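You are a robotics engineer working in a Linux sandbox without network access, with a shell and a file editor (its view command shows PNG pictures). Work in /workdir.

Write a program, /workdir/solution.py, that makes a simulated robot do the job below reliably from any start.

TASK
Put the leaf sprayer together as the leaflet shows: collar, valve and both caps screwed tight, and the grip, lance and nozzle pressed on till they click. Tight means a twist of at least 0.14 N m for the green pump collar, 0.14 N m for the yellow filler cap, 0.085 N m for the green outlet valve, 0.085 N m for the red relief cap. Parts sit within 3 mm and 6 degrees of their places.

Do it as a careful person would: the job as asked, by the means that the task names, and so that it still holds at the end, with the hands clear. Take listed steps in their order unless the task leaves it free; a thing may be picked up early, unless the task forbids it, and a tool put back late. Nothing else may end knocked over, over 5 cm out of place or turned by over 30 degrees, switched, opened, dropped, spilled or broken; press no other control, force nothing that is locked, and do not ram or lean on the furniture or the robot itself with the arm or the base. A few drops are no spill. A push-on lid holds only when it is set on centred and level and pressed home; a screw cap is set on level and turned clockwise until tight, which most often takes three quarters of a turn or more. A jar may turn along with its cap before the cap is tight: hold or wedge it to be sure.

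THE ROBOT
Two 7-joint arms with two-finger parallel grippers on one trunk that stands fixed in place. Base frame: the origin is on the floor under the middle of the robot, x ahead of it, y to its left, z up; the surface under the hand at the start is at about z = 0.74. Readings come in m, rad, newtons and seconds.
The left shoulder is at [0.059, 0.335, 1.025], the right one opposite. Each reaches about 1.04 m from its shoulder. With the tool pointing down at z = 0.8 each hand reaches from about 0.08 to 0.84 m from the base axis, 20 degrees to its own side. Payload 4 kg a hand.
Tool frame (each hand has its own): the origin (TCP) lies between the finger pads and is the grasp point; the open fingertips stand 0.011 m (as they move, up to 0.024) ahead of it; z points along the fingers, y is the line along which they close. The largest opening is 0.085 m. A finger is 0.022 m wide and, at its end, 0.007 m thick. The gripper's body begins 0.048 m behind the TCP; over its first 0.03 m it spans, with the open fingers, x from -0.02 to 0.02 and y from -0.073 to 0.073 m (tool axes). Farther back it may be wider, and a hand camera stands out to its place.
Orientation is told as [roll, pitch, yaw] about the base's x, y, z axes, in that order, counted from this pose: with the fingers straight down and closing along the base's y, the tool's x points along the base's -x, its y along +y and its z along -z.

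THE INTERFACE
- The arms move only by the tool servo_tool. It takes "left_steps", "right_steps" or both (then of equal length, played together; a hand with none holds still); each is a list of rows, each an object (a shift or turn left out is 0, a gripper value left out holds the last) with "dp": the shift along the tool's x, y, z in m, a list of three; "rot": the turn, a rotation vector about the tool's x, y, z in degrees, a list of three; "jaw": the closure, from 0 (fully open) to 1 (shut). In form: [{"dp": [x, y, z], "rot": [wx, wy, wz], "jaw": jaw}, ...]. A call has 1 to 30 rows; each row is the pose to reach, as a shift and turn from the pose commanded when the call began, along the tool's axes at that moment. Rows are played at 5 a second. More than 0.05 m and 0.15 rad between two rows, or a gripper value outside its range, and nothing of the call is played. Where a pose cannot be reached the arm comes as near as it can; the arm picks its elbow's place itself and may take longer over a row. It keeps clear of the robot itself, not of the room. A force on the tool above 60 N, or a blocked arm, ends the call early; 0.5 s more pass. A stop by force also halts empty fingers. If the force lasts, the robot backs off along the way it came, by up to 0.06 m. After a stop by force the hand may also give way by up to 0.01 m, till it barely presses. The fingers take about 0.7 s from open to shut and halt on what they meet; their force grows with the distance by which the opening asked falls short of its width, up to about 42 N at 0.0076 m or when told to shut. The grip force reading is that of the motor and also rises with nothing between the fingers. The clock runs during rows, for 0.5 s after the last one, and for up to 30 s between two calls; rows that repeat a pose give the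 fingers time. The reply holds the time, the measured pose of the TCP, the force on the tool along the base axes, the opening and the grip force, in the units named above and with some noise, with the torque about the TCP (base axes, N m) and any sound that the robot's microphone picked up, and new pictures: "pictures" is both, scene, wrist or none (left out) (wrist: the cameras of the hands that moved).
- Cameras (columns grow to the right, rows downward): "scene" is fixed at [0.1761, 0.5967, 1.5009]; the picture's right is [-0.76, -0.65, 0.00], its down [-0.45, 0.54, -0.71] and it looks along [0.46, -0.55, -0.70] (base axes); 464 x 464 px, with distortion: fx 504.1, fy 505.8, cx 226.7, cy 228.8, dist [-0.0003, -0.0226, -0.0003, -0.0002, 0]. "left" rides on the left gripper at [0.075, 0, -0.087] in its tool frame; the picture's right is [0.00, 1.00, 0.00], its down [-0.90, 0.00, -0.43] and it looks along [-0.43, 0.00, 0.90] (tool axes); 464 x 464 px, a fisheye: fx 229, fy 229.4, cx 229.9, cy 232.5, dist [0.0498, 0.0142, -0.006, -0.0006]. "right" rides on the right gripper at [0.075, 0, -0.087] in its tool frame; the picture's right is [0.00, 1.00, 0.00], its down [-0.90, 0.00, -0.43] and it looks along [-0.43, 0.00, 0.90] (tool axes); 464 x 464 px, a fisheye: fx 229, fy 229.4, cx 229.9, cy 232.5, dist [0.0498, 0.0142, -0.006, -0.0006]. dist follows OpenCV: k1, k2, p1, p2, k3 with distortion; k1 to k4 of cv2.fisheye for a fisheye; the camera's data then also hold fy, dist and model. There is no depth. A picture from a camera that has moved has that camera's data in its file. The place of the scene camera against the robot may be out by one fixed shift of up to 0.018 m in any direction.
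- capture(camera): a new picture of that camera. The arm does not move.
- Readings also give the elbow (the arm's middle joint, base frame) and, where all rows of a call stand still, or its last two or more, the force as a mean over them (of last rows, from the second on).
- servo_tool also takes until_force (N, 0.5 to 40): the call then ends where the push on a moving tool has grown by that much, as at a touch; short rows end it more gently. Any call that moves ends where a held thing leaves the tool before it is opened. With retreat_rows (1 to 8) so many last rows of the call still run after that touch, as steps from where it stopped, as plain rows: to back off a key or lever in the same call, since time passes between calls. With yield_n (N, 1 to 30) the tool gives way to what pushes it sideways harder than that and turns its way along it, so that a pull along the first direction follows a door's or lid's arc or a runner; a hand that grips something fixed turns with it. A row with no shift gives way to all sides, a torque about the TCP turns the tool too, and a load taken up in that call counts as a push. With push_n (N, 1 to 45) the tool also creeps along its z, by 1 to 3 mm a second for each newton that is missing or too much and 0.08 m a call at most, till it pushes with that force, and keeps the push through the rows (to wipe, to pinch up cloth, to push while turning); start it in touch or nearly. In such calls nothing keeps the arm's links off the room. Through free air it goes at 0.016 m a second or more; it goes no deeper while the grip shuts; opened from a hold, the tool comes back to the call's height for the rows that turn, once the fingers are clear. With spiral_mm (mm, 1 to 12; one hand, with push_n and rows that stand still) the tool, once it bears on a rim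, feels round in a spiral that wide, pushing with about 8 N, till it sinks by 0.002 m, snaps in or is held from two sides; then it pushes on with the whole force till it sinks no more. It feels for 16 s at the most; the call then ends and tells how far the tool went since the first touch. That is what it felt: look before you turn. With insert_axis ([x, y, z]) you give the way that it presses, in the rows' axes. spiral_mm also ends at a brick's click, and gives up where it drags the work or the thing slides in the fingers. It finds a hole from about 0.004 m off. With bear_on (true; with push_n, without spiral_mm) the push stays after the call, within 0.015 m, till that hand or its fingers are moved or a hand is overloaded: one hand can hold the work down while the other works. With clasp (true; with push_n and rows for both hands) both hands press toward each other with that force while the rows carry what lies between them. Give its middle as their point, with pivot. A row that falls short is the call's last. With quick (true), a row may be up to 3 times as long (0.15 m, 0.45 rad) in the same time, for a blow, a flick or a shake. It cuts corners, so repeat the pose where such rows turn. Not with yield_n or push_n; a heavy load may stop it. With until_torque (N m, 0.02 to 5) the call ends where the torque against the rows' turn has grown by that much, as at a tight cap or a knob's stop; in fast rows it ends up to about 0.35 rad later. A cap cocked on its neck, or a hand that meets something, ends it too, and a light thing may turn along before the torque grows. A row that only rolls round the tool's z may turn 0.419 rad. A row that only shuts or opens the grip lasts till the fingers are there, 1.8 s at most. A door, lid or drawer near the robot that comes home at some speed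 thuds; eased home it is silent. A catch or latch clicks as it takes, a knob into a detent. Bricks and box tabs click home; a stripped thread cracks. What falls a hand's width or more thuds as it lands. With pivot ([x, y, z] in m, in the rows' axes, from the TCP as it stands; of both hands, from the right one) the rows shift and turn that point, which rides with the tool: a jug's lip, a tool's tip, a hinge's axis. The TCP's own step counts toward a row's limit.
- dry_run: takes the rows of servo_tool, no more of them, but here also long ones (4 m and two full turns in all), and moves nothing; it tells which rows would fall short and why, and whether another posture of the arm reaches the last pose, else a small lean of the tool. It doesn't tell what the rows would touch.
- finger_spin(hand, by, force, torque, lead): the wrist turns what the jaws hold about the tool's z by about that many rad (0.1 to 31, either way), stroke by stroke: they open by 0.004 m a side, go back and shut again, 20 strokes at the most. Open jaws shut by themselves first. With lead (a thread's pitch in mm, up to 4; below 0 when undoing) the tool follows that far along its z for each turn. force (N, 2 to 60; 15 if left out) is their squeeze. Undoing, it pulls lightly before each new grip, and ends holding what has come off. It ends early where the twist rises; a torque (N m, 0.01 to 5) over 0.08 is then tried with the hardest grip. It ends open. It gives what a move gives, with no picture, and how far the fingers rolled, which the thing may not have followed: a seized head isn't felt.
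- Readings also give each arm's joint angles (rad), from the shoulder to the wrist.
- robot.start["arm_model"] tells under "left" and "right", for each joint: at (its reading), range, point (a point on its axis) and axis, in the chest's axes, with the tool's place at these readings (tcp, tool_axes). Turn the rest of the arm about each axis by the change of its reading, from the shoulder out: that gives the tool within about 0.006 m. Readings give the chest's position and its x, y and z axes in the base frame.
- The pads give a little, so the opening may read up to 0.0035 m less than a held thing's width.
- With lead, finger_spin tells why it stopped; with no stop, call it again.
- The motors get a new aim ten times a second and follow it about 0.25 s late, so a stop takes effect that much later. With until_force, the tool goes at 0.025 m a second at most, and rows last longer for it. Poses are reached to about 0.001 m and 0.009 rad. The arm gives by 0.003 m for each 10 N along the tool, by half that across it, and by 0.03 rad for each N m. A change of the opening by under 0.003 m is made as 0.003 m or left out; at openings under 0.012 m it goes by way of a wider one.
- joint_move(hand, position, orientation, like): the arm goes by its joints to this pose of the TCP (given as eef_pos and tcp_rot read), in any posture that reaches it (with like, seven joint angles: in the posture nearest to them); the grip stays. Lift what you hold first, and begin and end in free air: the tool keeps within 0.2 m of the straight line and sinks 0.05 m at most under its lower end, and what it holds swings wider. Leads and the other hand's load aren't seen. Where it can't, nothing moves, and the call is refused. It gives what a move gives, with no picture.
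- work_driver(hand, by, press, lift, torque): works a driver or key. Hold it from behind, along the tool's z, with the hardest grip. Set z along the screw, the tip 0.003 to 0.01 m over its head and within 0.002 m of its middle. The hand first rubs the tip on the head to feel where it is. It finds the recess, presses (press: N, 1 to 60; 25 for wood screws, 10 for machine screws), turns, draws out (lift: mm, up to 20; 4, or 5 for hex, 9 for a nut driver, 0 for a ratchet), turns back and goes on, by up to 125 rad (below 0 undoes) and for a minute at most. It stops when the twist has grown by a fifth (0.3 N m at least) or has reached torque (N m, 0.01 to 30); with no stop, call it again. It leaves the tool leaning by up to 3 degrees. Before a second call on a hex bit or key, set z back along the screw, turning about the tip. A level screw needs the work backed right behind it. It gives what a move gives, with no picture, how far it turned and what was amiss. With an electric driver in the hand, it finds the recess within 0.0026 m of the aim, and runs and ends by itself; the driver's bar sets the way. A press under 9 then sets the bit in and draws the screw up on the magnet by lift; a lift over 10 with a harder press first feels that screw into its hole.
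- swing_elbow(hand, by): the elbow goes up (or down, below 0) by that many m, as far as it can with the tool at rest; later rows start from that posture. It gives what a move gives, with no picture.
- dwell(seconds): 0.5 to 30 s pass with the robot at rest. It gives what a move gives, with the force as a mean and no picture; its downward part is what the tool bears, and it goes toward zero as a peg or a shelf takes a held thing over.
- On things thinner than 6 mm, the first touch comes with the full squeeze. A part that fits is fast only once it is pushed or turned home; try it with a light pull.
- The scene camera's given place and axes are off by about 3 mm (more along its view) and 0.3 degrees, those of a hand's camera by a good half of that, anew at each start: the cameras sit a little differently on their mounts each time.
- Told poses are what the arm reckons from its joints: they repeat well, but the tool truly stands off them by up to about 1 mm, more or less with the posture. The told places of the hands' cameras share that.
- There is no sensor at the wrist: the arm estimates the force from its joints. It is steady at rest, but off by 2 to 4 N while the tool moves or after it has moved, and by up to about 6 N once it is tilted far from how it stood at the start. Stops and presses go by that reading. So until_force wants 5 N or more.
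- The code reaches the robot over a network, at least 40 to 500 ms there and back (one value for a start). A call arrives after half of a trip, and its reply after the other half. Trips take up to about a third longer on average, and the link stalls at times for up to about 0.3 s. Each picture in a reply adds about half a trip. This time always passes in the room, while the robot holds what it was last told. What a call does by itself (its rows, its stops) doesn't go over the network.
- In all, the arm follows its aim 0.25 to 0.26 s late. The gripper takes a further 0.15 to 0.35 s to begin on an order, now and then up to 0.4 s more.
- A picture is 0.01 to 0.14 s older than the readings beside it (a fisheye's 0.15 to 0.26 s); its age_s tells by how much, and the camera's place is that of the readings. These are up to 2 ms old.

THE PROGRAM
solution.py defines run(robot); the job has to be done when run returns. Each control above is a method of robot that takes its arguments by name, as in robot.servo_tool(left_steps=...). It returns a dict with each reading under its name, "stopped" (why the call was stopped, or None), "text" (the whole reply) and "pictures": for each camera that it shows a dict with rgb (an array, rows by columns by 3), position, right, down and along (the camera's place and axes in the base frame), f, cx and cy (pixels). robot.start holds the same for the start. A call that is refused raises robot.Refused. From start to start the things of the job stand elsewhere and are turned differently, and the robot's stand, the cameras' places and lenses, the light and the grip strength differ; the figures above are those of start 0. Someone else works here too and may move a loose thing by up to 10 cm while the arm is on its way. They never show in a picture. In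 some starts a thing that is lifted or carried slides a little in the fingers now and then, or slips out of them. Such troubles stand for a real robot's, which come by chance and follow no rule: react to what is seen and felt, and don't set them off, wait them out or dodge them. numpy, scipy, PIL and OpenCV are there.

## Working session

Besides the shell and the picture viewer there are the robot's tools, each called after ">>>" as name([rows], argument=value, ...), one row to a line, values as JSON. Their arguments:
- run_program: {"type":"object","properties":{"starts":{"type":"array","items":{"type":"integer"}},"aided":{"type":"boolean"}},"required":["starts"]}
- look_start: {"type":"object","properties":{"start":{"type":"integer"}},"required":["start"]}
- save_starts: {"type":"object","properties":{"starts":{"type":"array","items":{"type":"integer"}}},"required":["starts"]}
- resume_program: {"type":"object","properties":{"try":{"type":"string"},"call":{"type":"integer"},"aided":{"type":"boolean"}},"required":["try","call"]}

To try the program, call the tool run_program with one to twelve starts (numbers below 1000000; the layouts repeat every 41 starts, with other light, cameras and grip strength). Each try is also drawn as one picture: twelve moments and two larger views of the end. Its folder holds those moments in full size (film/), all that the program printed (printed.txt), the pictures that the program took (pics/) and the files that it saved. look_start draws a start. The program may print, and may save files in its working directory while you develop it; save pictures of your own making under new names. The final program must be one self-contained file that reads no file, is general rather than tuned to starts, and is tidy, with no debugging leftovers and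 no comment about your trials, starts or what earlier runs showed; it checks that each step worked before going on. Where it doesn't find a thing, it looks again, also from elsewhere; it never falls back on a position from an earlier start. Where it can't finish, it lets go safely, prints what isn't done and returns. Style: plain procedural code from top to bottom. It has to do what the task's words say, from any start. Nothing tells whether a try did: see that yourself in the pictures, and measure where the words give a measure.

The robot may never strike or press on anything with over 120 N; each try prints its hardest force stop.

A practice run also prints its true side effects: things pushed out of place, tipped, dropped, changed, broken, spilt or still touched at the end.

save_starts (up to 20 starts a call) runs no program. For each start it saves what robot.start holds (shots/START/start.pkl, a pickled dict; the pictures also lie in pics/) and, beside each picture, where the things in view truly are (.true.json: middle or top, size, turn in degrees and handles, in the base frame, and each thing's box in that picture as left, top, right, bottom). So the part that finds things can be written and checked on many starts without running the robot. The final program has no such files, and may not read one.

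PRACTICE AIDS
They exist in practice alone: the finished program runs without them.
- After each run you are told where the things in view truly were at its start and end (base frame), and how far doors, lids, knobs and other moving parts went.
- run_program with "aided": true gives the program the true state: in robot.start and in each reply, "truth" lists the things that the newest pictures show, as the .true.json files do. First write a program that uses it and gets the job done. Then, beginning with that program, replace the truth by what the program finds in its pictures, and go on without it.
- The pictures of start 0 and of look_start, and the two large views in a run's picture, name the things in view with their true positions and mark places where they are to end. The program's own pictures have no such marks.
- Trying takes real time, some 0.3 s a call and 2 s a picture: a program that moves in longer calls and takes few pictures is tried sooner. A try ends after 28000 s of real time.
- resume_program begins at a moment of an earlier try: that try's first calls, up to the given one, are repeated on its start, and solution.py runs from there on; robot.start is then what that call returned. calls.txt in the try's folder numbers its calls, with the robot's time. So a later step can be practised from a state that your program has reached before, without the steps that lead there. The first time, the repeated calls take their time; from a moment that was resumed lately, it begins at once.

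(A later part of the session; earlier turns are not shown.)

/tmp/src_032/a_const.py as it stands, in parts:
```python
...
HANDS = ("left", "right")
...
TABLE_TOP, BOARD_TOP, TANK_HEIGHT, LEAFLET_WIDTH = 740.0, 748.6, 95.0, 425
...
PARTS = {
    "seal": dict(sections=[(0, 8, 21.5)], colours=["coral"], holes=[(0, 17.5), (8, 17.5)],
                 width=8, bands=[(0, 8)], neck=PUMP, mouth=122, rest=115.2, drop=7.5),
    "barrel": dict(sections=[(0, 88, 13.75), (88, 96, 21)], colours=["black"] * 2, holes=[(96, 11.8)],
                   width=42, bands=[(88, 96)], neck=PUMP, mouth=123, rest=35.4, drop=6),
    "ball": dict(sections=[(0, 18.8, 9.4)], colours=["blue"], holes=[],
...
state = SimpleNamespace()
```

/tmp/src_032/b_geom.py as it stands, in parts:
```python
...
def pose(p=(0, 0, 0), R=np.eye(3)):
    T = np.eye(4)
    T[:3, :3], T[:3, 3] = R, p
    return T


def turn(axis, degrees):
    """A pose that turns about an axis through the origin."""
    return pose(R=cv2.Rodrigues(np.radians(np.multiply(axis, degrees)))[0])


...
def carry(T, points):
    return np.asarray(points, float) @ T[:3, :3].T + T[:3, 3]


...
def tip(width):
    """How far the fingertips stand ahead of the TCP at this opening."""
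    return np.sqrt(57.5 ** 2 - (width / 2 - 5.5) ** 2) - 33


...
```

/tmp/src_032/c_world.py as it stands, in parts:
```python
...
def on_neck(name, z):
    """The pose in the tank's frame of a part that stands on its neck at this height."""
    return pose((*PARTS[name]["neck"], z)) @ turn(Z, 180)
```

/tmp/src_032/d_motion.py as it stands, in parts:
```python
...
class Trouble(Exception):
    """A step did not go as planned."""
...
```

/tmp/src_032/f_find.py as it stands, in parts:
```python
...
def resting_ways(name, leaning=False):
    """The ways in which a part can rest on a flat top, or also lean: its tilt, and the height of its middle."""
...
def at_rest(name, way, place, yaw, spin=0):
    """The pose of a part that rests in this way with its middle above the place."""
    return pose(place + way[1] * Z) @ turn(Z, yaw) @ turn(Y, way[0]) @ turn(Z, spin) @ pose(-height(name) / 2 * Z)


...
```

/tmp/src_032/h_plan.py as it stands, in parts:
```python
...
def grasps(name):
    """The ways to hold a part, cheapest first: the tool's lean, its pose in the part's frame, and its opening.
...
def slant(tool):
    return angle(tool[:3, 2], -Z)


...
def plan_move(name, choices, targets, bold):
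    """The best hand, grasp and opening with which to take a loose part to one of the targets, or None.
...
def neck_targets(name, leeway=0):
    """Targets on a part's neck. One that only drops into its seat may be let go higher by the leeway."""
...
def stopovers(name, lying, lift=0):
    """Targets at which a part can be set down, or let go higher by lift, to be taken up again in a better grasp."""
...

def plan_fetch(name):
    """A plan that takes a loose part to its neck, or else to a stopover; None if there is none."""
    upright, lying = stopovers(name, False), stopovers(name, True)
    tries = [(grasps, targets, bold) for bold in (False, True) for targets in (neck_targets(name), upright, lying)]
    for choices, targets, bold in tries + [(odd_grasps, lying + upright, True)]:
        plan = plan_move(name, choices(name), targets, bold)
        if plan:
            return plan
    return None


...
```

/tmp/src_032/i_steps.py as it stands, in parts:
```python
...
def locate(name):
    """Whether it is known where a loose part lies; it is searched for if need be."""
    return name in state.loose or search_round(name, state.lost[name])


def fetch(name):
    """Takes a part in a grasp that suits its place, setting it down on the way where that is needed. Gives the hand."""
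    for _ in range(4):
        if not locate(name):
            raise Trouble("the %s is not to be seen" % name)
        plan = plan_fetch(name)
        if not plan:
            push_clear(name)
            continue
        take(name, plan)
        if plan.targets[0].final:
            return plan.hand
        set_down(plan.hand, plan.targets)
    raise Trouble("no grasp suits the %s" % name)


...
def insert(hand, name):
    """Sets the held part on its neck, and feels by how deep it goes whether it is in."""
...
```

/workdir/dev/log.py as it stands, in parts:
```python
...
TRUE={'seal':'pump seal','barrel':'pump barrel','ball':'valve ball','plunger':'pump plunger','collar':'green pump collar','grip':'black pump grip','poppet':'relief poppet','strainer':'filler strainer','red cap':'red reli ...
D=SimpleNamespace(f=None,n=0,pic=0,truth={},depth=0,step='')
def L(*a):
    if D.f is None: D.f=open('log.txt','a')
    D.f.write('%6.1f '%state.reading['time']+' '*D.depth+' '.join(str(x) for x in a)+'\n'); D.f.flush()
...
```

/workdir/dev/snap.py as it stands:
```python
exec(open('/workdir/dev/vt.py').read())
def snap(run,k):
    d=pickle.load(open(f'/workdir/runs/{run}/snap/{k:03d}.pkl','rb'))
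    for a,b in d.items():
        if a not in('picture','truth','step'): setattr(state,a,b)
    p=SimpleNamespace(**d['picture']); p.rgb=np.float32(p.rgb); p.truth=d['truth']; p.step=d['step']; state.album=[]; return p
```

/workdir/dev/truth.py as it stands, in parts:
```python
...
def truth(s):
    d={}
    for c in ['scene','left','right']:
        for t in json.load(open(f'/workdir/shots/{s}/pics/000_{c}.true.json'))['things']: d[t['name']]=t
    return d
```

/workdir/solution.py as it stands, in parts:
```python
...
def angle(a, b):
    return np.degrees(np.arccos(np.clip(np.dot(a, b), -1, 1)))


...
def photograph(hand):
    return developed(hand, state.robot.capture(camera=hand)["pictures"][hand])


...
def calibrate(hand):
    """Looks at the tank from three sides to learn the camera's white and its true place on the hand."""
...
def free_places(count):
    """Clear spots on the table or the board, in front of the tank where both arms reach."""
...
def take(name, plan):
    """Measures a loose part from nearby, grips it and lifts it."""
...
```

```bash
cd /workdir; export OMP_NUM_THREADS=1 OPENBLAS_NUM_THREADS=1; nproc; cat > /tmp/t2.py <<'E'
import sys; sys.path.insert(0,'/workdir/dev')
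exec(open('/workdir/dev/snap.py').read())
np.set_printoptions(suppress=True,precision=1)
def setup(bx,by,yaw,off=(0,6)):
    p=snap('031_start90',100); state.held={}; state.loose={}; state.at_work='right'
    state.board=pose((bx,by,BOARD_TOP)); state.tank=pose((bx+off[0],by+off[1],BOARD_TOP))@turn(Z,yaw); state.leaflet=(7,462)
    state.mounted={n:on_neck(n,P.get('home',P['rest'])) for n,P in PARTS.items() if n!='nozzle'}; state.tight={'collar','red cap','yellow cap','valve'}
    state.shunned={h:[] for h in HANDS}
def d(pl): return pl and '%s lean %.0f slant %.0f w%d'%(pl.hand,slant(pl.grasp),slant(state.loose['nozzle']@pl.grasp),pl.width)
if __name__=='__main__':
  setup(710,-49.5,-16.7,(-2,6))
  way=[w for w in resting_ways('nozzle') if 0<w[0]<180][0]; print(resting_ways('nozzle'))
  print([(g.lean,round(g.price,1),round(carry(g.pose,tip(24)*Z)[2],1)) for g in grasps('nozzle')])
  for spin in (79,-79):
    for yaw in (130,180,230):
      state.loose['nozzle']=at_rest('nozzle',way,np.array([423,107,740.]),yaw,spin)
      for bold in (False,True):
        t=time.time()
        print(spin,yaw,bold,'neck',d(plan_move('nozzle',grasps('nozzle'),neck_targets('nozzle'),bold)),[ (l,d(plan_move('nozzle',grasps('nozzle'),stopovers('nozzle',False,l),bold))) for l in (0,4,8,14,20)],'%.0f'%(time.time()-t),flush=True)
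E
timeout 500 python /tmp/t2.py
```

```text
1
[(0, np.float64(17.0)), (90, np.float64(12.000000000000002)), (180, np.float64(17.0))]
[(0, 0.0, np.float64(15.0)), (0, 0.0, np.float64(-8.0)), (4, 0.2, np.float64(15.0)), (4, 0.2, np.float64(-8.0)), (-4, 0.2, np.float64(15.0)), (-4, 0.2, np.float64(-8.0)), (8, 0.5, np.float64(15.0)), (8, 0.5, np.float64(-8.0)), (-8, 0.5, np.float64(15.0)), (-8, 0.5, np.float64(-8.0)), (16, np.float64(1.0), np.float64(16.0)), (16, 1.0, np.float64(-8.0)), (-16, np.float64(1.0), np.float64(16.0)), (-16, 1.0, np.float64(-8.0)), (0, np.float64(1.1), np.float64(19.0)), (4, np.float64(1.3), np.float64(19.0)), (-4, np.float64(1.3), np.float64(19.0)), (24, np.float64(1.5), np.float64(16.0)), (24, 1.5, np.float64(-8.0)), (-24, np.float64(1.5), np.float64(16.0)), (-24, 1.5, np.float64(-8.0)), (8, np.float64(1.6), np.float64(19.0)), (-8, np.float64(1.6), np.float64(19.0)), (34, np.float64(2.1), np.float64(17.0)), (34, np.float64(2.1), np.float64(-5.0)), (34, np.float64(2.1), np.float64(18.0)), (34, 2.1, np.float64(-7.0)), (34, 2.1, np.float64(19.0)), (34, 2.1, np.float64(-8.0)), (-34, np.float64(2.1), np.float64(17.0)), (-34, np.float64(2.1), np.float64(-5.0)), (-34, np.float64(2.1), np.float64(18.0)), (-34, 2.1, np.float64(-7.0)), (-34, 2.1, np.float64(19.0)), (-34, 2.1, np.float64(-8.0)), (16, np.float64(2.2), np.float64(20.0)), (-16, np.float64(2.2), np.float64(20.0)), (34, np.float64(2.3), np.float64(-8.0)), (-34, np.float64(2.3), np.float64(-8.0)), (0, np.float64(2.3), np.float64(23.0)), (4, np.float64(2.6), np.float64(23.0)), (-4, np.float64(2.6), np.float64(23.0)), (24, np.float64(2.8), np.float64(20.0)), (-24, np.float64(2.8), np.float64(20.0)), (45, np.float64(2.8), np.float64(18.0)), (45, np.float64(2.8), np.float64(-1.0)), (45, np.float64(2.8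), np.float64(20.0)), (45, np.float64(2.8), np.float64(-3.0)), (45, 2.8, np.float64(22.0)), (45, np.float64(2.8), np.float64(-6.0)), (-45, np.float64(2.8), np.float64(18.0)), (-45, np.float64(2.8), np.float64(-1.0)), (-45, np.float64(2.8), np.float64(20.0)), (-45, np.float64(2.8), np.float64(-3.0)), (-45, 2.8, np.float64(22.0)), (-45, np.float64(2.8), np.float64(-6.0)), (8, np.float64(2.8), np.float64(23.0)), (-8, np.float64(2.8), np.float64(23.0)), (34, np.float64(3.1), np.float64(-8.0)), (-34, np.float64(3.1), np.float64(-8.0)), (34, np.float64(3.1), np.float64(16.0)), (34, 3.1, np.float64(-2.0)), (-34, np.float64(3.1), np.float64(16.0)), (-34, 3.1, np.float64(-2.0)), (34, np.float64(3.2), np.float64(23.0)), (-34, np.float64(3.2), np.float64(23.0)), (34, np.float64(3.4), np.float64(21.0)), (34, np.float64(3.4), np.float64(22.0)), (-34, np.float64(3.4), np.float64(21.0)), (-34, np.float64(3.4), np.float64(22.0)), (45, np.float64(3.4), np.float64(-8.0)), (-45, np.float64(3.4), np.float64(-8.0)), (16, np.float64(3.5), np.float64(24.0)), (-16, np.float64(3.5), np.float64(24.0)), (56, np.float64(3.5), np.float64(20.0)), (56, 3.5, np.float64(2.0)), (56, 3.5, np.float64(23.0)), (56, np.float64(3.5), np.float64(0.0)), (56, np.float64(3.5), np.float64(22.0)), (56, np.float64(3.5), np.float64(-2.0)), (-56, np.float64(3.5), np.float64(20.0)), (-56, 3.5, np.float64(2.0)), (-56, 3.5, np.float64(23.0)), (-56, np.float64(3.5), np.float64(0.0)), (-56, np.float64(3.5), np.float64(22.0)), (-56, np.float64(3.5), np.float64(-2.0)), (45, np.float64(3.9), np.float64(26.0)), (-45, np.float64(3.9), np.float64(26.0)), (24, np.float64(4.0), np.float64(24.0)), (-24, np.float64(4.0), np.float64(24.0)), (45, np.float64(4.1), np.float64(22.0)), (45, np.float64(4.1), np.float64(-5.0)), (45, np.float64(4.1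), np.float64(24.0)), (45, np.float64(4.1), np.float64(-7.0)), (-45, np.float64(4.1), np.float64(22.0)), (-45, np.float64(4.1), np.float64(-5.0)), (-45, np.float64(4.1), np.float64(24.0)), (-45, np.float64(4.1), np.float64(-7.0)), (34, np.float64(4.2), np.float64(-6.0)), (-34, np.float64(4.2), np.float64(-6.0)), (68, np.float64(4.2), np.float64(24.0)), (68, 4.2, np.float64(4.0)), (68, np.float64(4.2), np.float64(24.0)), (68, 4.2, np.float64(3.0)), (68, 4.2, np.float64(22.0)), (68, np.float64(4.2), np.float64(1.0)), (-68, np.float64(4.2), np.float64(24.0)), (-68, 4.2, np.float64(4.0)), (-68, np.float64(4.2), np.float64(24.0)), (-68, 4.2, np.float64(3.0)), (-68, 4.2, np.float64(22.0)), (-68, np.float64(4.2), np.float64(1.0)), (34, np.float64(4.4), np.float64(20.0)), (-34, np.float64(4.4), np.float64(20.0)), (45, np.float64(4.4), np.float64(-8.0)), (-45, np.float64(4.4), np.float64(-8.0)), (34, np.float64(4.5), np.float64(27.0)), (-34, np.float64(4.5), np.float64(27.0)), (56, np.float64(4.6), np.float64(-2.0)), (56, np.float64(4.6), np.float64(27.0)), (-56, np.float64(4.6), np.float64(-2.0)), (-56, np.float64(4.6), np.float64(27.0)), (34, np.float64(4.6), np.float64(25.0)), (34, np.float64(4.6), np.float64(26.0)), (-34, np.float64(4.6), np.float64(25.0)), (-34, np.float64(4.6), np.float64(26.0)), (56, np.float64(4.8), np.float64(24.0)), (56, np.float64(4.8), np.float64(-4.0)), (56, np.float64(4.8), np.float64(26.0)), (56, np.float64(4.8), np.float64(-6.0)), (-56, np.float64(4.8), np.float64(24.0)), (-56, np.float64(4.8), np.float64(-4.0)), (-56, np.float64(4.8), np.float64(26.0)), (-56, np.float64(4.8), np.float64(-6.0)), (34, np.float64(4.8), np.float64(-8.0)), (-34, np.float64(4.8), np.float64(-8.0)), (45, np.float64(5.0), np.float64(-8.0)), (-45, np.float64(5.0), np.float64(-8.0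)), (80, 5.0, np.float64(25.0)), (80, np.float64(5.0), np.float64(5.0)), (80, np.float64(5.0), np.float64(25.0)), (80, 5.0, np.float64(5.0)), (80, np.float64(5.0), np.float64(24.0)), (80, np.float64(5.0), np.float64(4.0)), (-80, 5.0, np.float64(25.0)), (-80, np.float64(5.0), np.float64(5.0)), (-80, np.float64(5.0), np.float64(25.0)), (-80, 5.0, np.float64(5.0)), (-80, np.float64(5.0), np.float64(24.0)), (-80, np.float64(5.0), np.float64(4.0)), (45, np.float64(5.1), np.float64(20.0)), (45, np.float64(5.1), np.float64(-3.0)), (-45, np.float64(5.1), np.float64(20.0)), (-45, np.float64(5.1), np.float64(-3.0)), (45, np.float64(5.2), np.float64(30.0)), (-45, np.float64(5.2), np.float64(30.0)), (45, np.float64(5.3), np.float64(26.0)), (45, np.float64(5.3), np.float64(28.0)), (-45, np.float64(5.3), np.float64(26.0)), (-45, np.float64(5.3), np.float64(28.0)), (68, np.float64(5.3), np.float64(0.0)), (68, np.float64(5.3), np.float64(-1.0)), (68, np.float64(5.3), np.float64(26.0)), (-68, np.float64(5.3), np.float64(0.0)), (-68, np.float64(5.3), np.float64(-1.0)), (-68, np.float64(5.3), np.float64(26.0)), (56, np.float64(5.4), np.float64(-8.0)), (-56, np.float64(5.4), np.float64(-8.0)), (68, np.float64(5.5), np.float64(28.0)), (68, np.float64(5.5), np.float64(28.0)), (68, np.float64(5.5), np.float64(-3.0)), (-68, np.float64(5.5), np.float64(28.0)), (-68, np.float64(5.5), np.float64(28.0)), (-68, np.float64(5.5), np.float64(-3.0)), (56, np.float64(5.6), np.float64(20.0)), (56, np.float64(5.6), np.float64(0.0)), (-56, np.float64(5.6), np.float64(20.0)), (-56, np.float64(5.6), np.float64(0.0)), (34, np.float64(5.6), np.float64(24.0)), (-34, np.float64(5.6), np.float64(24.0)), (90, np.float64(5.6), np.float64(26.0)), (90, np.float64(5.6), np.float64(6.0)), (90, np.float64(5.6), np.float64(26.0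)), (90, np.float64(5.6), np.float64(6.0)), (90, np.float64(5.6), np.float64(26.0)), (90, np.float64(5.6), np.float64(6.0)), (-90, np.float64(5.6), np.float64(26.0)), (-90, np.float64(5.6), np.float64(6.0)), (-90, np.float64(5.6), np.float64(26.0)), (-90, np.float64(5.6), np.float64(6.0)), (-90, np.float64(5.6), np.float64(26.0)), (-90, np.float64(5.6), np.float64(6.0)), (56, np.float64(5.8), np.float64(-6.0)), (56, np.float64(5.8), np.float64(31.0)), (-56, np.float64(5.8), np.float64(-6.0)), (-56, np.float64(5.8), np.float64(31.0)), (56, np.float64(6.0), np.float64(28.0)), (56, np.float64(6.0), np.float64(-8.0)), (56, np.float64(6.0), np.float64(30.0)), (-56, np.float64(6.0), np.float64(28.0)), (-56, np.float64(6.0), np.float64(-8.0)), (-56, np.float64(6.0), np.float64(30.0)), (80, np.float64(6.1), np.float64(29.0)), (80, np.float64(6.1), np.float64(1.0)), (-80, np.float64(6.1), np.float64(29.0)), (-80, np.float64(6.1), np.float64(1.0)), (80, np.float64(6.2), np.float64(1.0)), (80, np.float64(6.2), np.float64(29.0)), (80, np.float64(6.2), np.float64(28.0)), (80, np.float64(6.2), np.float64(0.0)), (-80, np.float64(6.2), np.float64(1.0)), (-80, np.float64(6.2), np.float64(29.0)), (-80, np.float64(6.2), np.float64(28.0)), (-80, np.float64(6.2), np.float64(0.0)), (45, np.float64(6.3), np.float64(24.0)), (45, np.float64(6.3), np.float64(-7.0)), (-45, np.float64(6.3), np.float64(24.0)), (-45, np.float64(6.3), np.float64(-7.0)), (68, np.float64(6.5), np.float64(21.0)), (68, np.float64(6.5), np.float64(1.0)), (-68, np.float64(6.5), np.float64(21.0)), (-68, np.float64(6.5), np.float64(1.0)), (68, np.float64(6.6), np.float64(-4.0)), (68, np.float64(6.6), np.float64(-5.0)), (68, np.float64(6.6), np.float64(30.0)), (-68, np.float64(6.6), np.float64(-4.0)), (-68, np.float64(6.6), np.float64(-5.0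)), (-68, np.float64(6.6), np.float64(30.0)), (90, np.float64(6.6), np.float64(26.0)), (90, np.float64(6.6), np.float64(6.0)), (-90, np.float64(6.6), np.float64(26.0)), (-90, np.float64(6.6), np.float64(6.0)), (68, np.float64(6.8), np.float64(32.0)), (68, np.float64(6.8), np.float64(32.0)), (68, np.float64(6.8), np.float64(-7.0)), (-68, np.float64(6.8), np.float64(32.0)), (-68, np.float64(6.8), np.float64(32.0)), (-68, np.float64(6.8), np.float64(-7.0)), (56, np.float64(6.8), np.float64(24.0)), (56, np.float64(6.8), np.float64(-4.0)), (-56, np.float64(6.8), np.float64(24.0)), (-56, np.float64(6.8), np.float64(-4.0)), (90, np.float64(6.9), np.float64(30.0)), (90, np.float64(6.9), np.float64(2.0)), (90, np.float64(6.9), np.float64(30.0)), (90, np.float64(6.9), np.float64(2.0)), (90, np.float64(6.9), np.float64(30.0)), (90, np.float64(6.9), np.float64(2.0)), (-90, np.float64(6.9), np.float64(30.0)), (-90, np.float64(6.9), np.float64(2.0)), (-90, np.float64(6.9), np.float64(30.0)), (-90, np.float64(6.9), np.float64(2.0)), (-90, np.float64(6.9), np.float64(30.0)), (-90, np.float64(6.9), np.float64(2.0)), (80, np.float64(7.1), np.float64(22.0)), (80, np.float64(7.1), np.float64(2.0)), (-80, np.float64(7.1), np.float64(22.0)), (-80, np.float64(7.1), np.float64(2.0)), (80, np.float64(7.3), np.float64(33.0)), (80, np.float64(7.3), np.float64(-3.0)), (-80, np.float64(7.3), np.float64(33.0)), (-80, np.float64(7.3), np.float64(-3.0)), (80, np.float64(7.5), np.float64(-3.0)), (80, np.float64(7.5), np.float64(33.0)), (80, np.float64(7.5), np.float64(32.0)), (80, np.float64(7.5), np.float64(-4.0)), (-80, np.float64(7.5), np.float64(-3.0)), (-80, np.float64(7.5), np.float64(33.0)), (-80, np.float64(7.5), np.float64(32.0)), (-80, np.float64(7.5), np.float64(-4.0)), (120, np.float64(7.5),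 np.float64(11.0)), (120, np.float64(7.5), np.float64(11.0)), (120, np.float64(7.5), np.float64(8.0)), (120, np.float64(7.5), np.float64(8.0)), (120, np.float64(7.5), np.float64(10.0)), (120, np.float64(7.5), np.float64(10.0)), (-120, np.float64(7.5), np.float64(11.0)), (-120, np.float64(7.5), np.float64(11.0)), (-120, np.float64(7.5), np.float64(8.0)), (-120, np.float64(7.5), np.float64(8.0)), (-120, np.float64(7.5), np.float64(10.0)), (-120, np.float64(7.5), np.float64(10.0)), (68, np.float64(7.8), np.float64(25.0)), (68, np.float64(7.8), np.float64(-3.0)), (-68, np.float64(7.8), np.float64(25.0)), (-68, np.float64(7.8), np.float64(-3.0)), (90, np.float64(7.9), np.float64(30.0)), (90, np.float64(7.9), np.float64(2.0)), (-90, np.float64(7.9), np.float64(30.0)), (-90, np.float64(7.9), np.float64(2.0)), (90, np.float64(8.1), np.float64(34.0)), (90, np.float64(8.1), np.float64(-2.0)), (90, np.float64(8.1), np.float64(34.0)), (90, np.float64(8.1), np.float64(-2.0)), (90, np.float64(8.1), np.float64(34.0)), (90, np.float64(8.1), np.float64(-2.0)), (-90, np.float64(8.1), np.float64(34.0)), (-90, np.float64(8.1), np.float64(-2.0)), (-90, np.float64(8.1), np.float64(34.0)), (-90, np.float64(8.1), np.float64(-2.0)), (-90, np.float64(8.1), np.float64(34.0)), (-90, np.float64(8.1), np.float64(-2.0)), (80, np.float64(8.3), np.float64(26.0)), (80, np.float64(8.3), np.float64(-2.0)), (-80, np.float64(8.3), np.float64(26.0)), (-80, np.float64(8.3), np.float64(-2.0)), (135, np.float64(8.4), np.float64(14.0)), (135, np.float64(8.4), np.float64(14.0)), (135, np.float64(8.4), np.float64(12.0)), (135, np.float64(8.4), np.float64(12.0)), (135, 8.4, np.float64(10.0)), (135, 8.4, np.float64(10.0)), (-135, np.float64(8.4), np.float64(14.0)), (-135, np.float64(8.4), np.float64(14.0)), (-135, np.float64(8.4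), np.float64(12.0)), (-135, np.float64(8.4), np.float64(12.0)), (-135, 8.4, np.float64(10.0)), (-135, 8.4, np.float64(10.0)), (120, np.float64(8.8), np.float64(7.0)), (120, np.float64(8.8), np.float64(7.0)), (120, np.float64(8.8), np.float64(4.0)), (120, np.float64(8.8), np.float64(4.0)), (120, np.float64(8.8), np.float64(6.0)), (120, np.float64(8.8), np.float64(6.0)), (-120, np.float64(8.8), np.float64(7.0)), (-120, np.float64(8.8), np.float64(7.0)), (-120, np.float64(8.8), np.float64(4.0)), (-120, np.float64(8.8), np.float64(4.0)), (-120, np.float64(8.8), np.float64(6.0)), (-120, np.float64(8.8), np.float64(6.0)), (90, np.float64(9.1), np.float64(34.0)), (90, np.float64(9.1), np.float64(-2.0)), (-90, np.float64(9.1), np.float64(34.0)), (-90, np.float64(9.1), np.float64(-2.0)), (150, 9.4, np.float64(16.0)), (150, 9.4, np.float64(16.0)), (150, 9.4, np.float64(15.0)), (150, 9.4, np.float64(15.0)), (150, 9.4, np.float64(14.0)), (150, 9.4, np.float64(14.0)), (-150, 9.4, np.float64(16.0)), (-150, 9.4, np.float64(16.0)), (-150, 9.4, np.float64(15.0)), (-150, 9.4, np.float64(15.0)), (-150, 9.4, np.float64(14.0)), (-150, 9.4, np.float64(14.0)), (135, np.float64(9.5), np.float64(6.0)), (135, np.float64(9.5), np.float64(6.0)), (-135, np.float64(9.5), np.float64(6.0)), (-135, np.float64(9.5), np.float64(6.0)), (120, np.float64(9.6), np.float64(12.0)), (120, np.float64(9.6), np.float64(12.0)), (-120, np.float64(9.6), np.float64(12.0)), (-120, np.float64(9.6), np.float64(12.0)), (135, np.float64(9.7), np.float64(10.0)), (135, np.float64(9.7), np.float64(10.0)), (135, np.float64(9.7), np.float64(8.0)), (135, np.float64(9.7), np.float64(8.0)), (-135, np.float64(9.7), np.float64(10.0)), (-135, np.float64(9.7), np.float64(10.0)), (-135, np.float64(9.7), np.float64(8.0)), (-135, np.float64(9.7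), np.float64(8.0)), (120, np.float64(10.0), np.float64(3.0)), (120, np.float64(10.0), np.float64(3.0)), (120, np.float64(10.0), np.float64(0.0)), (120, np.float64(10.0), np.float64(0.0)), (120, np.float64(10.0), np.float64(2.0)), (120, np.float64(10.0), np.float64(2.0)), (-120, np.float64(10.0), np.float64(3.0)), (-120, np.float64(10.0), np.float64(3.0)), (-120, np.float64(10.0), np.float64(0.0)), (-120, np.float64(10.0), np.float64(0.0)), (-120, np.float64(10.0), np.float64(2.0)), (-120, np.float64(10.0), np.float64(2.0)), (150, 10.4, np.float64(17.0)), (150, 10.4, np.float64(17.0)), (-150, 10.4, np.float64(17.0)), (-150, 10.4, np.float64(17.0)), (150, np.float64(10.5), np.float64(12.0)), (150, np.float64(10.5), np.float64(12.0)), (150, np.float64(10.5), np.float64(11.0)), (150, np.float64(10.5), np.float64(11.0)), (150, np.float64(10.5), np.float64(10.0)), (150, np.float64(10.5), np.float64(10.0)), (-150, np.float64(10.5), np.float64(12.0)), (-150, np.float64(10.5), np.float64(12.0)), (-150, np.float64(10.5), np.float64(11.0)), (-150, np.float64(10.5), np.float64(11.0)), (-150, np.float64(10.5), np.float64(10.0)), (-150, np.float64(10.5), np.float64(10.0)), (135, np.float64(10.7), np.float64(12.0)), (135, np.float64(10.7), np.float64(12.0)), (-135, np.float64(10.7), np.float64(12.0)), (-135, np.float64(10.7), np.float64(12.0)), (135, np.float64(10.8), np.float64(2.0)), (135, np.float64(10.8), np.float64(2.0)), (-135, np.float64(10.8), np.float64(2.0)), (-135, np.float64(10.8), np.float64(2.0)), (120, np.float64(10.8), np.float64(8.0)), (120, np.float64(10.8), np.float64(8.0)), (-120, np.float64(10.8), np.float64(8.0)), (-120, np.float64(10.8), np.float64(8.0)), (135, np.float64(10.9), np.float64(6.0)), (135, np.float64(10.9), np.float64(6.0)), (135, np.float64(10.9),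 np.float64(4.0)), (135, np.float64(10.9), np.float64(4.0)), (-135, np.float64(10.9), np.float64(6.0)), (-135, np.float64(10.9), np.float64(6.0)), (-135, np.float64(10.9), np.float64(4.0)), (-135, np.float64(10.9), np.float64(4.0)), (150, np.float64(11.5), np.float64(13.0)), (150, np.float64(11.5), np.float64(13.0)), (-150, np.float64(11.5), np.float64(13.0)), (-150, np.float64(11.5), np.float64(13.0)), (150, np.float64(11.7), np.float64(8.0)), (150, np.float64(11.7), np.float64(8.0)), (150, np.float64(11.7), np.float64(7.0)), (150, np.float64(11.7), np.float64(7.0)), (150, np.float64(11.7), np.float64(6.0)), (150, np.float64(11.7), np.float64(6.0)), (-150, np.float64(11.7), np.float64(8.0)), (-150, np.float64(11.7), np.float64(8.0)), (-150, np.float64(11.7), np.float64(7.0)), (-150, np.float64(11.7), np.float64(7.0)), (-150, np.float64(11.7), np.float64(6.0)), (-150, np.float64(11.7), np.float64(6.0)), (135, np.float64(11.9), np.float64(8.0)), (135, np.float64(11.9), np.float64(8.0)), (-135, np.float64(11.9), np.float64(8.0)), (-135, np.float64(11.9), np.float64(8.0)), (150, np.float64(12.7), np.float64(9.0)), (150, np.float64(12.7), np.float64(9.0)), (-150, np.float64(12.7), np.float64(9.0)), (-150, np.float64(12.7), np.float64(9.0))]
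79 130 False neck right lean 45 slant 45 w24 [(0, None), (4, None), (8, 'right lean 56 slant 34 w24'), (14, 'right lean 45 slant 45 w24'), (20, 'right lean 45 slant 45 w24')] 41
79 130 True neck right lean 45 slant 45 w24 [(0, None), (4, None), (8, 'right lean 56 slant 34 w24'), (14, 'right lean 45 slant 45 w24'), (20, 'right lean 45 slant 45 w24')] 42
79 180 False neck right lean 45 slant 45 w24 [(0, None), (4, None), (8, 'right lean 56 slant 34 w24'), (14, 'right lean 45 slant 45 w24'), (20, 'right lean 45 slant 45 w24')] 43
79 180 True neck right lean 45 slant 45 w24 [(0, None), (4, None), (8, 'right lean 56 slant 34 w24'), (14, 'right lean 45 slant 45 w24'), (20, 'right lean 45 slant 45 w24')] 45
79 230 False neck right lean 80 slant 10 w24 [(0, None), (4, None), (8, 'left lean 56 slant 34 w24'), (14, 'left lean 45 slant 45 w24'), (20, 'left lean 45 slant 45 w24')] 49
79 230 True neck right lean 80 slant 10 w24 [(0, None), (4, None), (8, 'left lean 56 slant 34 w24'), (14, 'left lean 45 slant 45 w24'), (20, 'left lean 45 slant 45 w24')] 51
-79 130 False neck None [(0, None), (4, None), (8, 'right lean 56 slant 34 w24'), (14, 'right lean 45 slant 45 w24'), (20, 'right lean 45 slant 45 w24')] 42
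-79 130 True neck None [(0, None), (4, None), (8, 'right lean 56 slant 34 w24'), (14, 'right lean 45 slant 45 w24'), (20, 'right lean 45 slant 45 w24')] 43
-79 180 False neck None [(0, None), (4, None), (8, 'right lean 56 slant 34 w24'), (14, 'right lean 45 slant 45 w24'), (20, 'right lean 45 slant 45 w24')] 41
-79 180 True neck None [(0, None), (4, None), (8, 'right lean 56 slant 34 w24'), (14, 'right lean 45 slant 45 w24'), (20, 'right lean 45 slant 45 w24')] 44
-79 230 False neck None [(0, None), (4, None), (8, 'left lean 56 slant 34 w24'), (14, 'left lean 45 slant 45 w24'), (20, 'left lean 45 slant 45 w24')] 49
```

```bash
cd /workdir; export OMP_NUM_THREADS=1 OPENBLAS_NUM_THREADS=1; ls dev; cat dev/res*.py 2>/dev/null | cut -c1-250; python - <<'E'
import re
p='src/h_plan.py'; s=open(p).read()
old='''def plan_fetch(name):
    """A plan that takes a loose part to its neck, or else to a stopover; None if there is none."""
    upright, lying = stopovers(name, False), stopovers(name, True)
'''
new='''def plan_fetch(name, lift):
    """A plan that takes a loose part to its neck, or else to a stopover; None if there is none.

    A part that is stood upright may be let go higher by lift, for fingers that reach beyond its lower end.
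    """
    upright, lying = stopovers(name, False, lift), stopovers(name, True)
'''
assert old in s; open(p,'w').write(s.replace(old,new))
p='src/i_steps.py'; s=open(p).read()
old='''    for _ in range(4):
        if not locate(name):
            raise Trouble("the %s is not to be seen" % name)
        plan = plan_fetch(name)
'''
new='''    for lift in (0, 8, 8, 14, 0):
        if not locate(name):
            raise Trouble("the %s is not to be seen" % name)
        plan = plan_fetch(name, lift)
'''
assert old in s; open(p,'w').write(s.replace(old,new))
E
sed -n 584,590p runs/033_start130/calls.txt; grep -n plan_fetch dev/*.py | cut -c1-120
```

```text
a.png
b.png
cam.py
col.py
collect.py
drop.py
ds.py
e0.py
e1.py
e_all.py
e_close.py
e_round.py
e_survey.py
ed.py
ends.py
events.py
exp.py
fake.py
final.py
first.py
idx.py
leaf.png
leaf_s.png
lib0.py
lib1.py
log.py
m0.png
m1.png
m2.png
mc.py
mc_push.py
mont.py
off.py
over.py
pics.py
ports.py
prof.py
ref.pkl
show.sh
sim.py
snap.py
step.py
t1.py
t10.py
t11.py
t12.py
t13.py
t14.py
t15.py
t16.py
t17.py
t2.py
t3.py
t4.py
t5.py
t6.py
t7.py
t8.py
t9.py
truth.py
up.py
vt.py
win.py
x1.py
x2.py
x3.py
584 997.3 s servo_tool
585 998.7 s servo_tool
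586 998.8 s capture
587 1022.0 s servo_tool
588 1022.1 s capture
589 1025.6 s servo_tool
590 1026.9 s servo_tool
dev/mc.py:21:_pf=plan_fetch
dev/mc.py:22:def plan_fetch(n):
dev/mc_push.py:13:        if plan_fetch(n): out.append('ok'); break
```

```bash
cd /workdir; cat > dev/noz.py <<'E'

# ---- development: begins with all but the nozzle mounted; lays the nozzle back on its awkward side a few times
def survey():
    state.mounted={n:on_neck(n,P.get('home',P['rest'])) for n,P in PARTS.items() if n!='nozzle'}; state.tight={'collar','red cap','yellow cap','valve'}
    state.tank=pose((708,-43.5,BOARD_TOP))@turn(Z,-16.7); state.board=pose((710,-49.5,BOARD_TOP)); state.leaflet=(7,462); state.at_work='right'
    state.lost={'nozzle':np.array([480,0,750.])}
    for h in HANDS:
        state.white[h]=np.float32([215,210,198]); state.white[h]=np.float32([1.04,1,.93])*np.percentile(photograph(h).rgb[...,0],97)
    for h in ('left','right'): calibrate(h)
    D.cycles=2
_sd=set_down
def set_down(hand,targets):
    _sd(hand,targets); t=D.truth.get(TRUE['nozzle']); L('SET DOWN target tilt %.0f z %.1f'%(angle(targets[0].pose[:3,2],Z),targets[0].pose[2,3]),'true',t and (t['tilt'],t['centre']))
    print('set down',round(angle(targets[0].pose[:3,2],Z)),t and t['tilt'])
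    if D.cycles and 'nozzle' in state.loose and state.loose['nozzle'][2,2]>.9:
        D.cycles-=1
        T=[SimpleNamespace(pose=at_rest('nozzle',(90,12+up),p,yaw,-79),rise=32,price=up/3,fixed=True,final=False) for p in free_places(2) for yaw in (130,180,230) for up in (1,9)]
        plan=plan_move('nozzle',grasps('nozzle'),T,False)
        if plan: take('nozzle',plan); _sd(plan.hand,T); L('LAID BACK')
E
cat src/[a-z]_*.py dev/log.py dev/noz.py > solution.py; python -c "import solution"
```

```text
(no output)
```

>>> resume_program(try="033_start130", call=585, aided=true)

```text
start 130: the program ran to its end; ended at 1280 s after 86 calls; force stops 0; side effects: none; picture: runs/034_start130/film.png
truly, at the start (base frame, m): pump seal middle [0.492, -0.034, 0.744], turned -158.0 degrees; pump barrel middle [0.691, 0.247, 0.797], turned 22.0 degrees; valve ball middle [0.471, 0.18, 0.749], turned -118.0 degrees; pump plunger middle [0.77, 0.21, 0.803], turned -90.0 degrees; filler strainer middle [0.767, -0.316, 0.775], turned -170.0 degrees; dip tube middle [0.81, -0.4, 0.802], turned -90.0 degrees; nozzle filter middle [0.511, -0.156, 0.749], turned -175.0 degrees; relief poppet middle [0.606, 0.223, 0.763], turned 43.0 degrees; green pump collar middle [0.7, 0.132, 0.765], turned 104.0 degrees; black pump grip middle [0.713, 0.404, 0.755], turned -91.0 degrees; yellow filler cap middle [0.739, -0.418, 0.762], turned -112.0 degrees; green outlet valve middle [0.586, -0.317, 0.763], turned -106.0 degrees; brass lance middle [0.78, 0.29, 0.793], turned -90.0 degrees; orange nozzle middle [0.741, -0.503, 0.75], turned -80.0 degrees; red relief cap middle [0.538, -0.234, 0.754], turned -90.0 degrees; sprayer tank middle [0.71, -0.075, 0.81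], turned -90.0 degrees
truly, at the end (base frame, m): pump plunger middle [0.725, 0.013, 0.861], turned 180.0 degrees; green pump collar middle [0.725, 0.014, 0.87], turned 101.0 degrees; black pump grip middle [0.726, 0.013, 0.918], turned -179.0 degrees; yellow filler cap middle [0.691, -0.1, 0.863], turned -115.0 degrees; green outlet valve middle [0.741, -0.05, 0.878], turned -147.0 degrees; brass lance middle [0.743, -0.052, 0.94], turned -100.0 degrees; orange nozzle middle [0.736, -0.05, 0.991], turned -107.0 degrees; red relief cap middle [0.674, -0.032, 0.863], turned -44.0 degrees; muslin middle [0.646, -0.644, 0.757], its own corners [[0.753, -0.58, 0.741], [0.712, -0.685, 0.741], [0.673, -0.785, 0.761], [0.499, -0.572, 0.741]], 38% lying open
Trouble: the nozzle lies otherwise than it seemed
set down 90 90
Trouble: the nozzle lies otherwise than it seemed
Trouble: the left hand was stopped on its way
The sprayer is put together.
```

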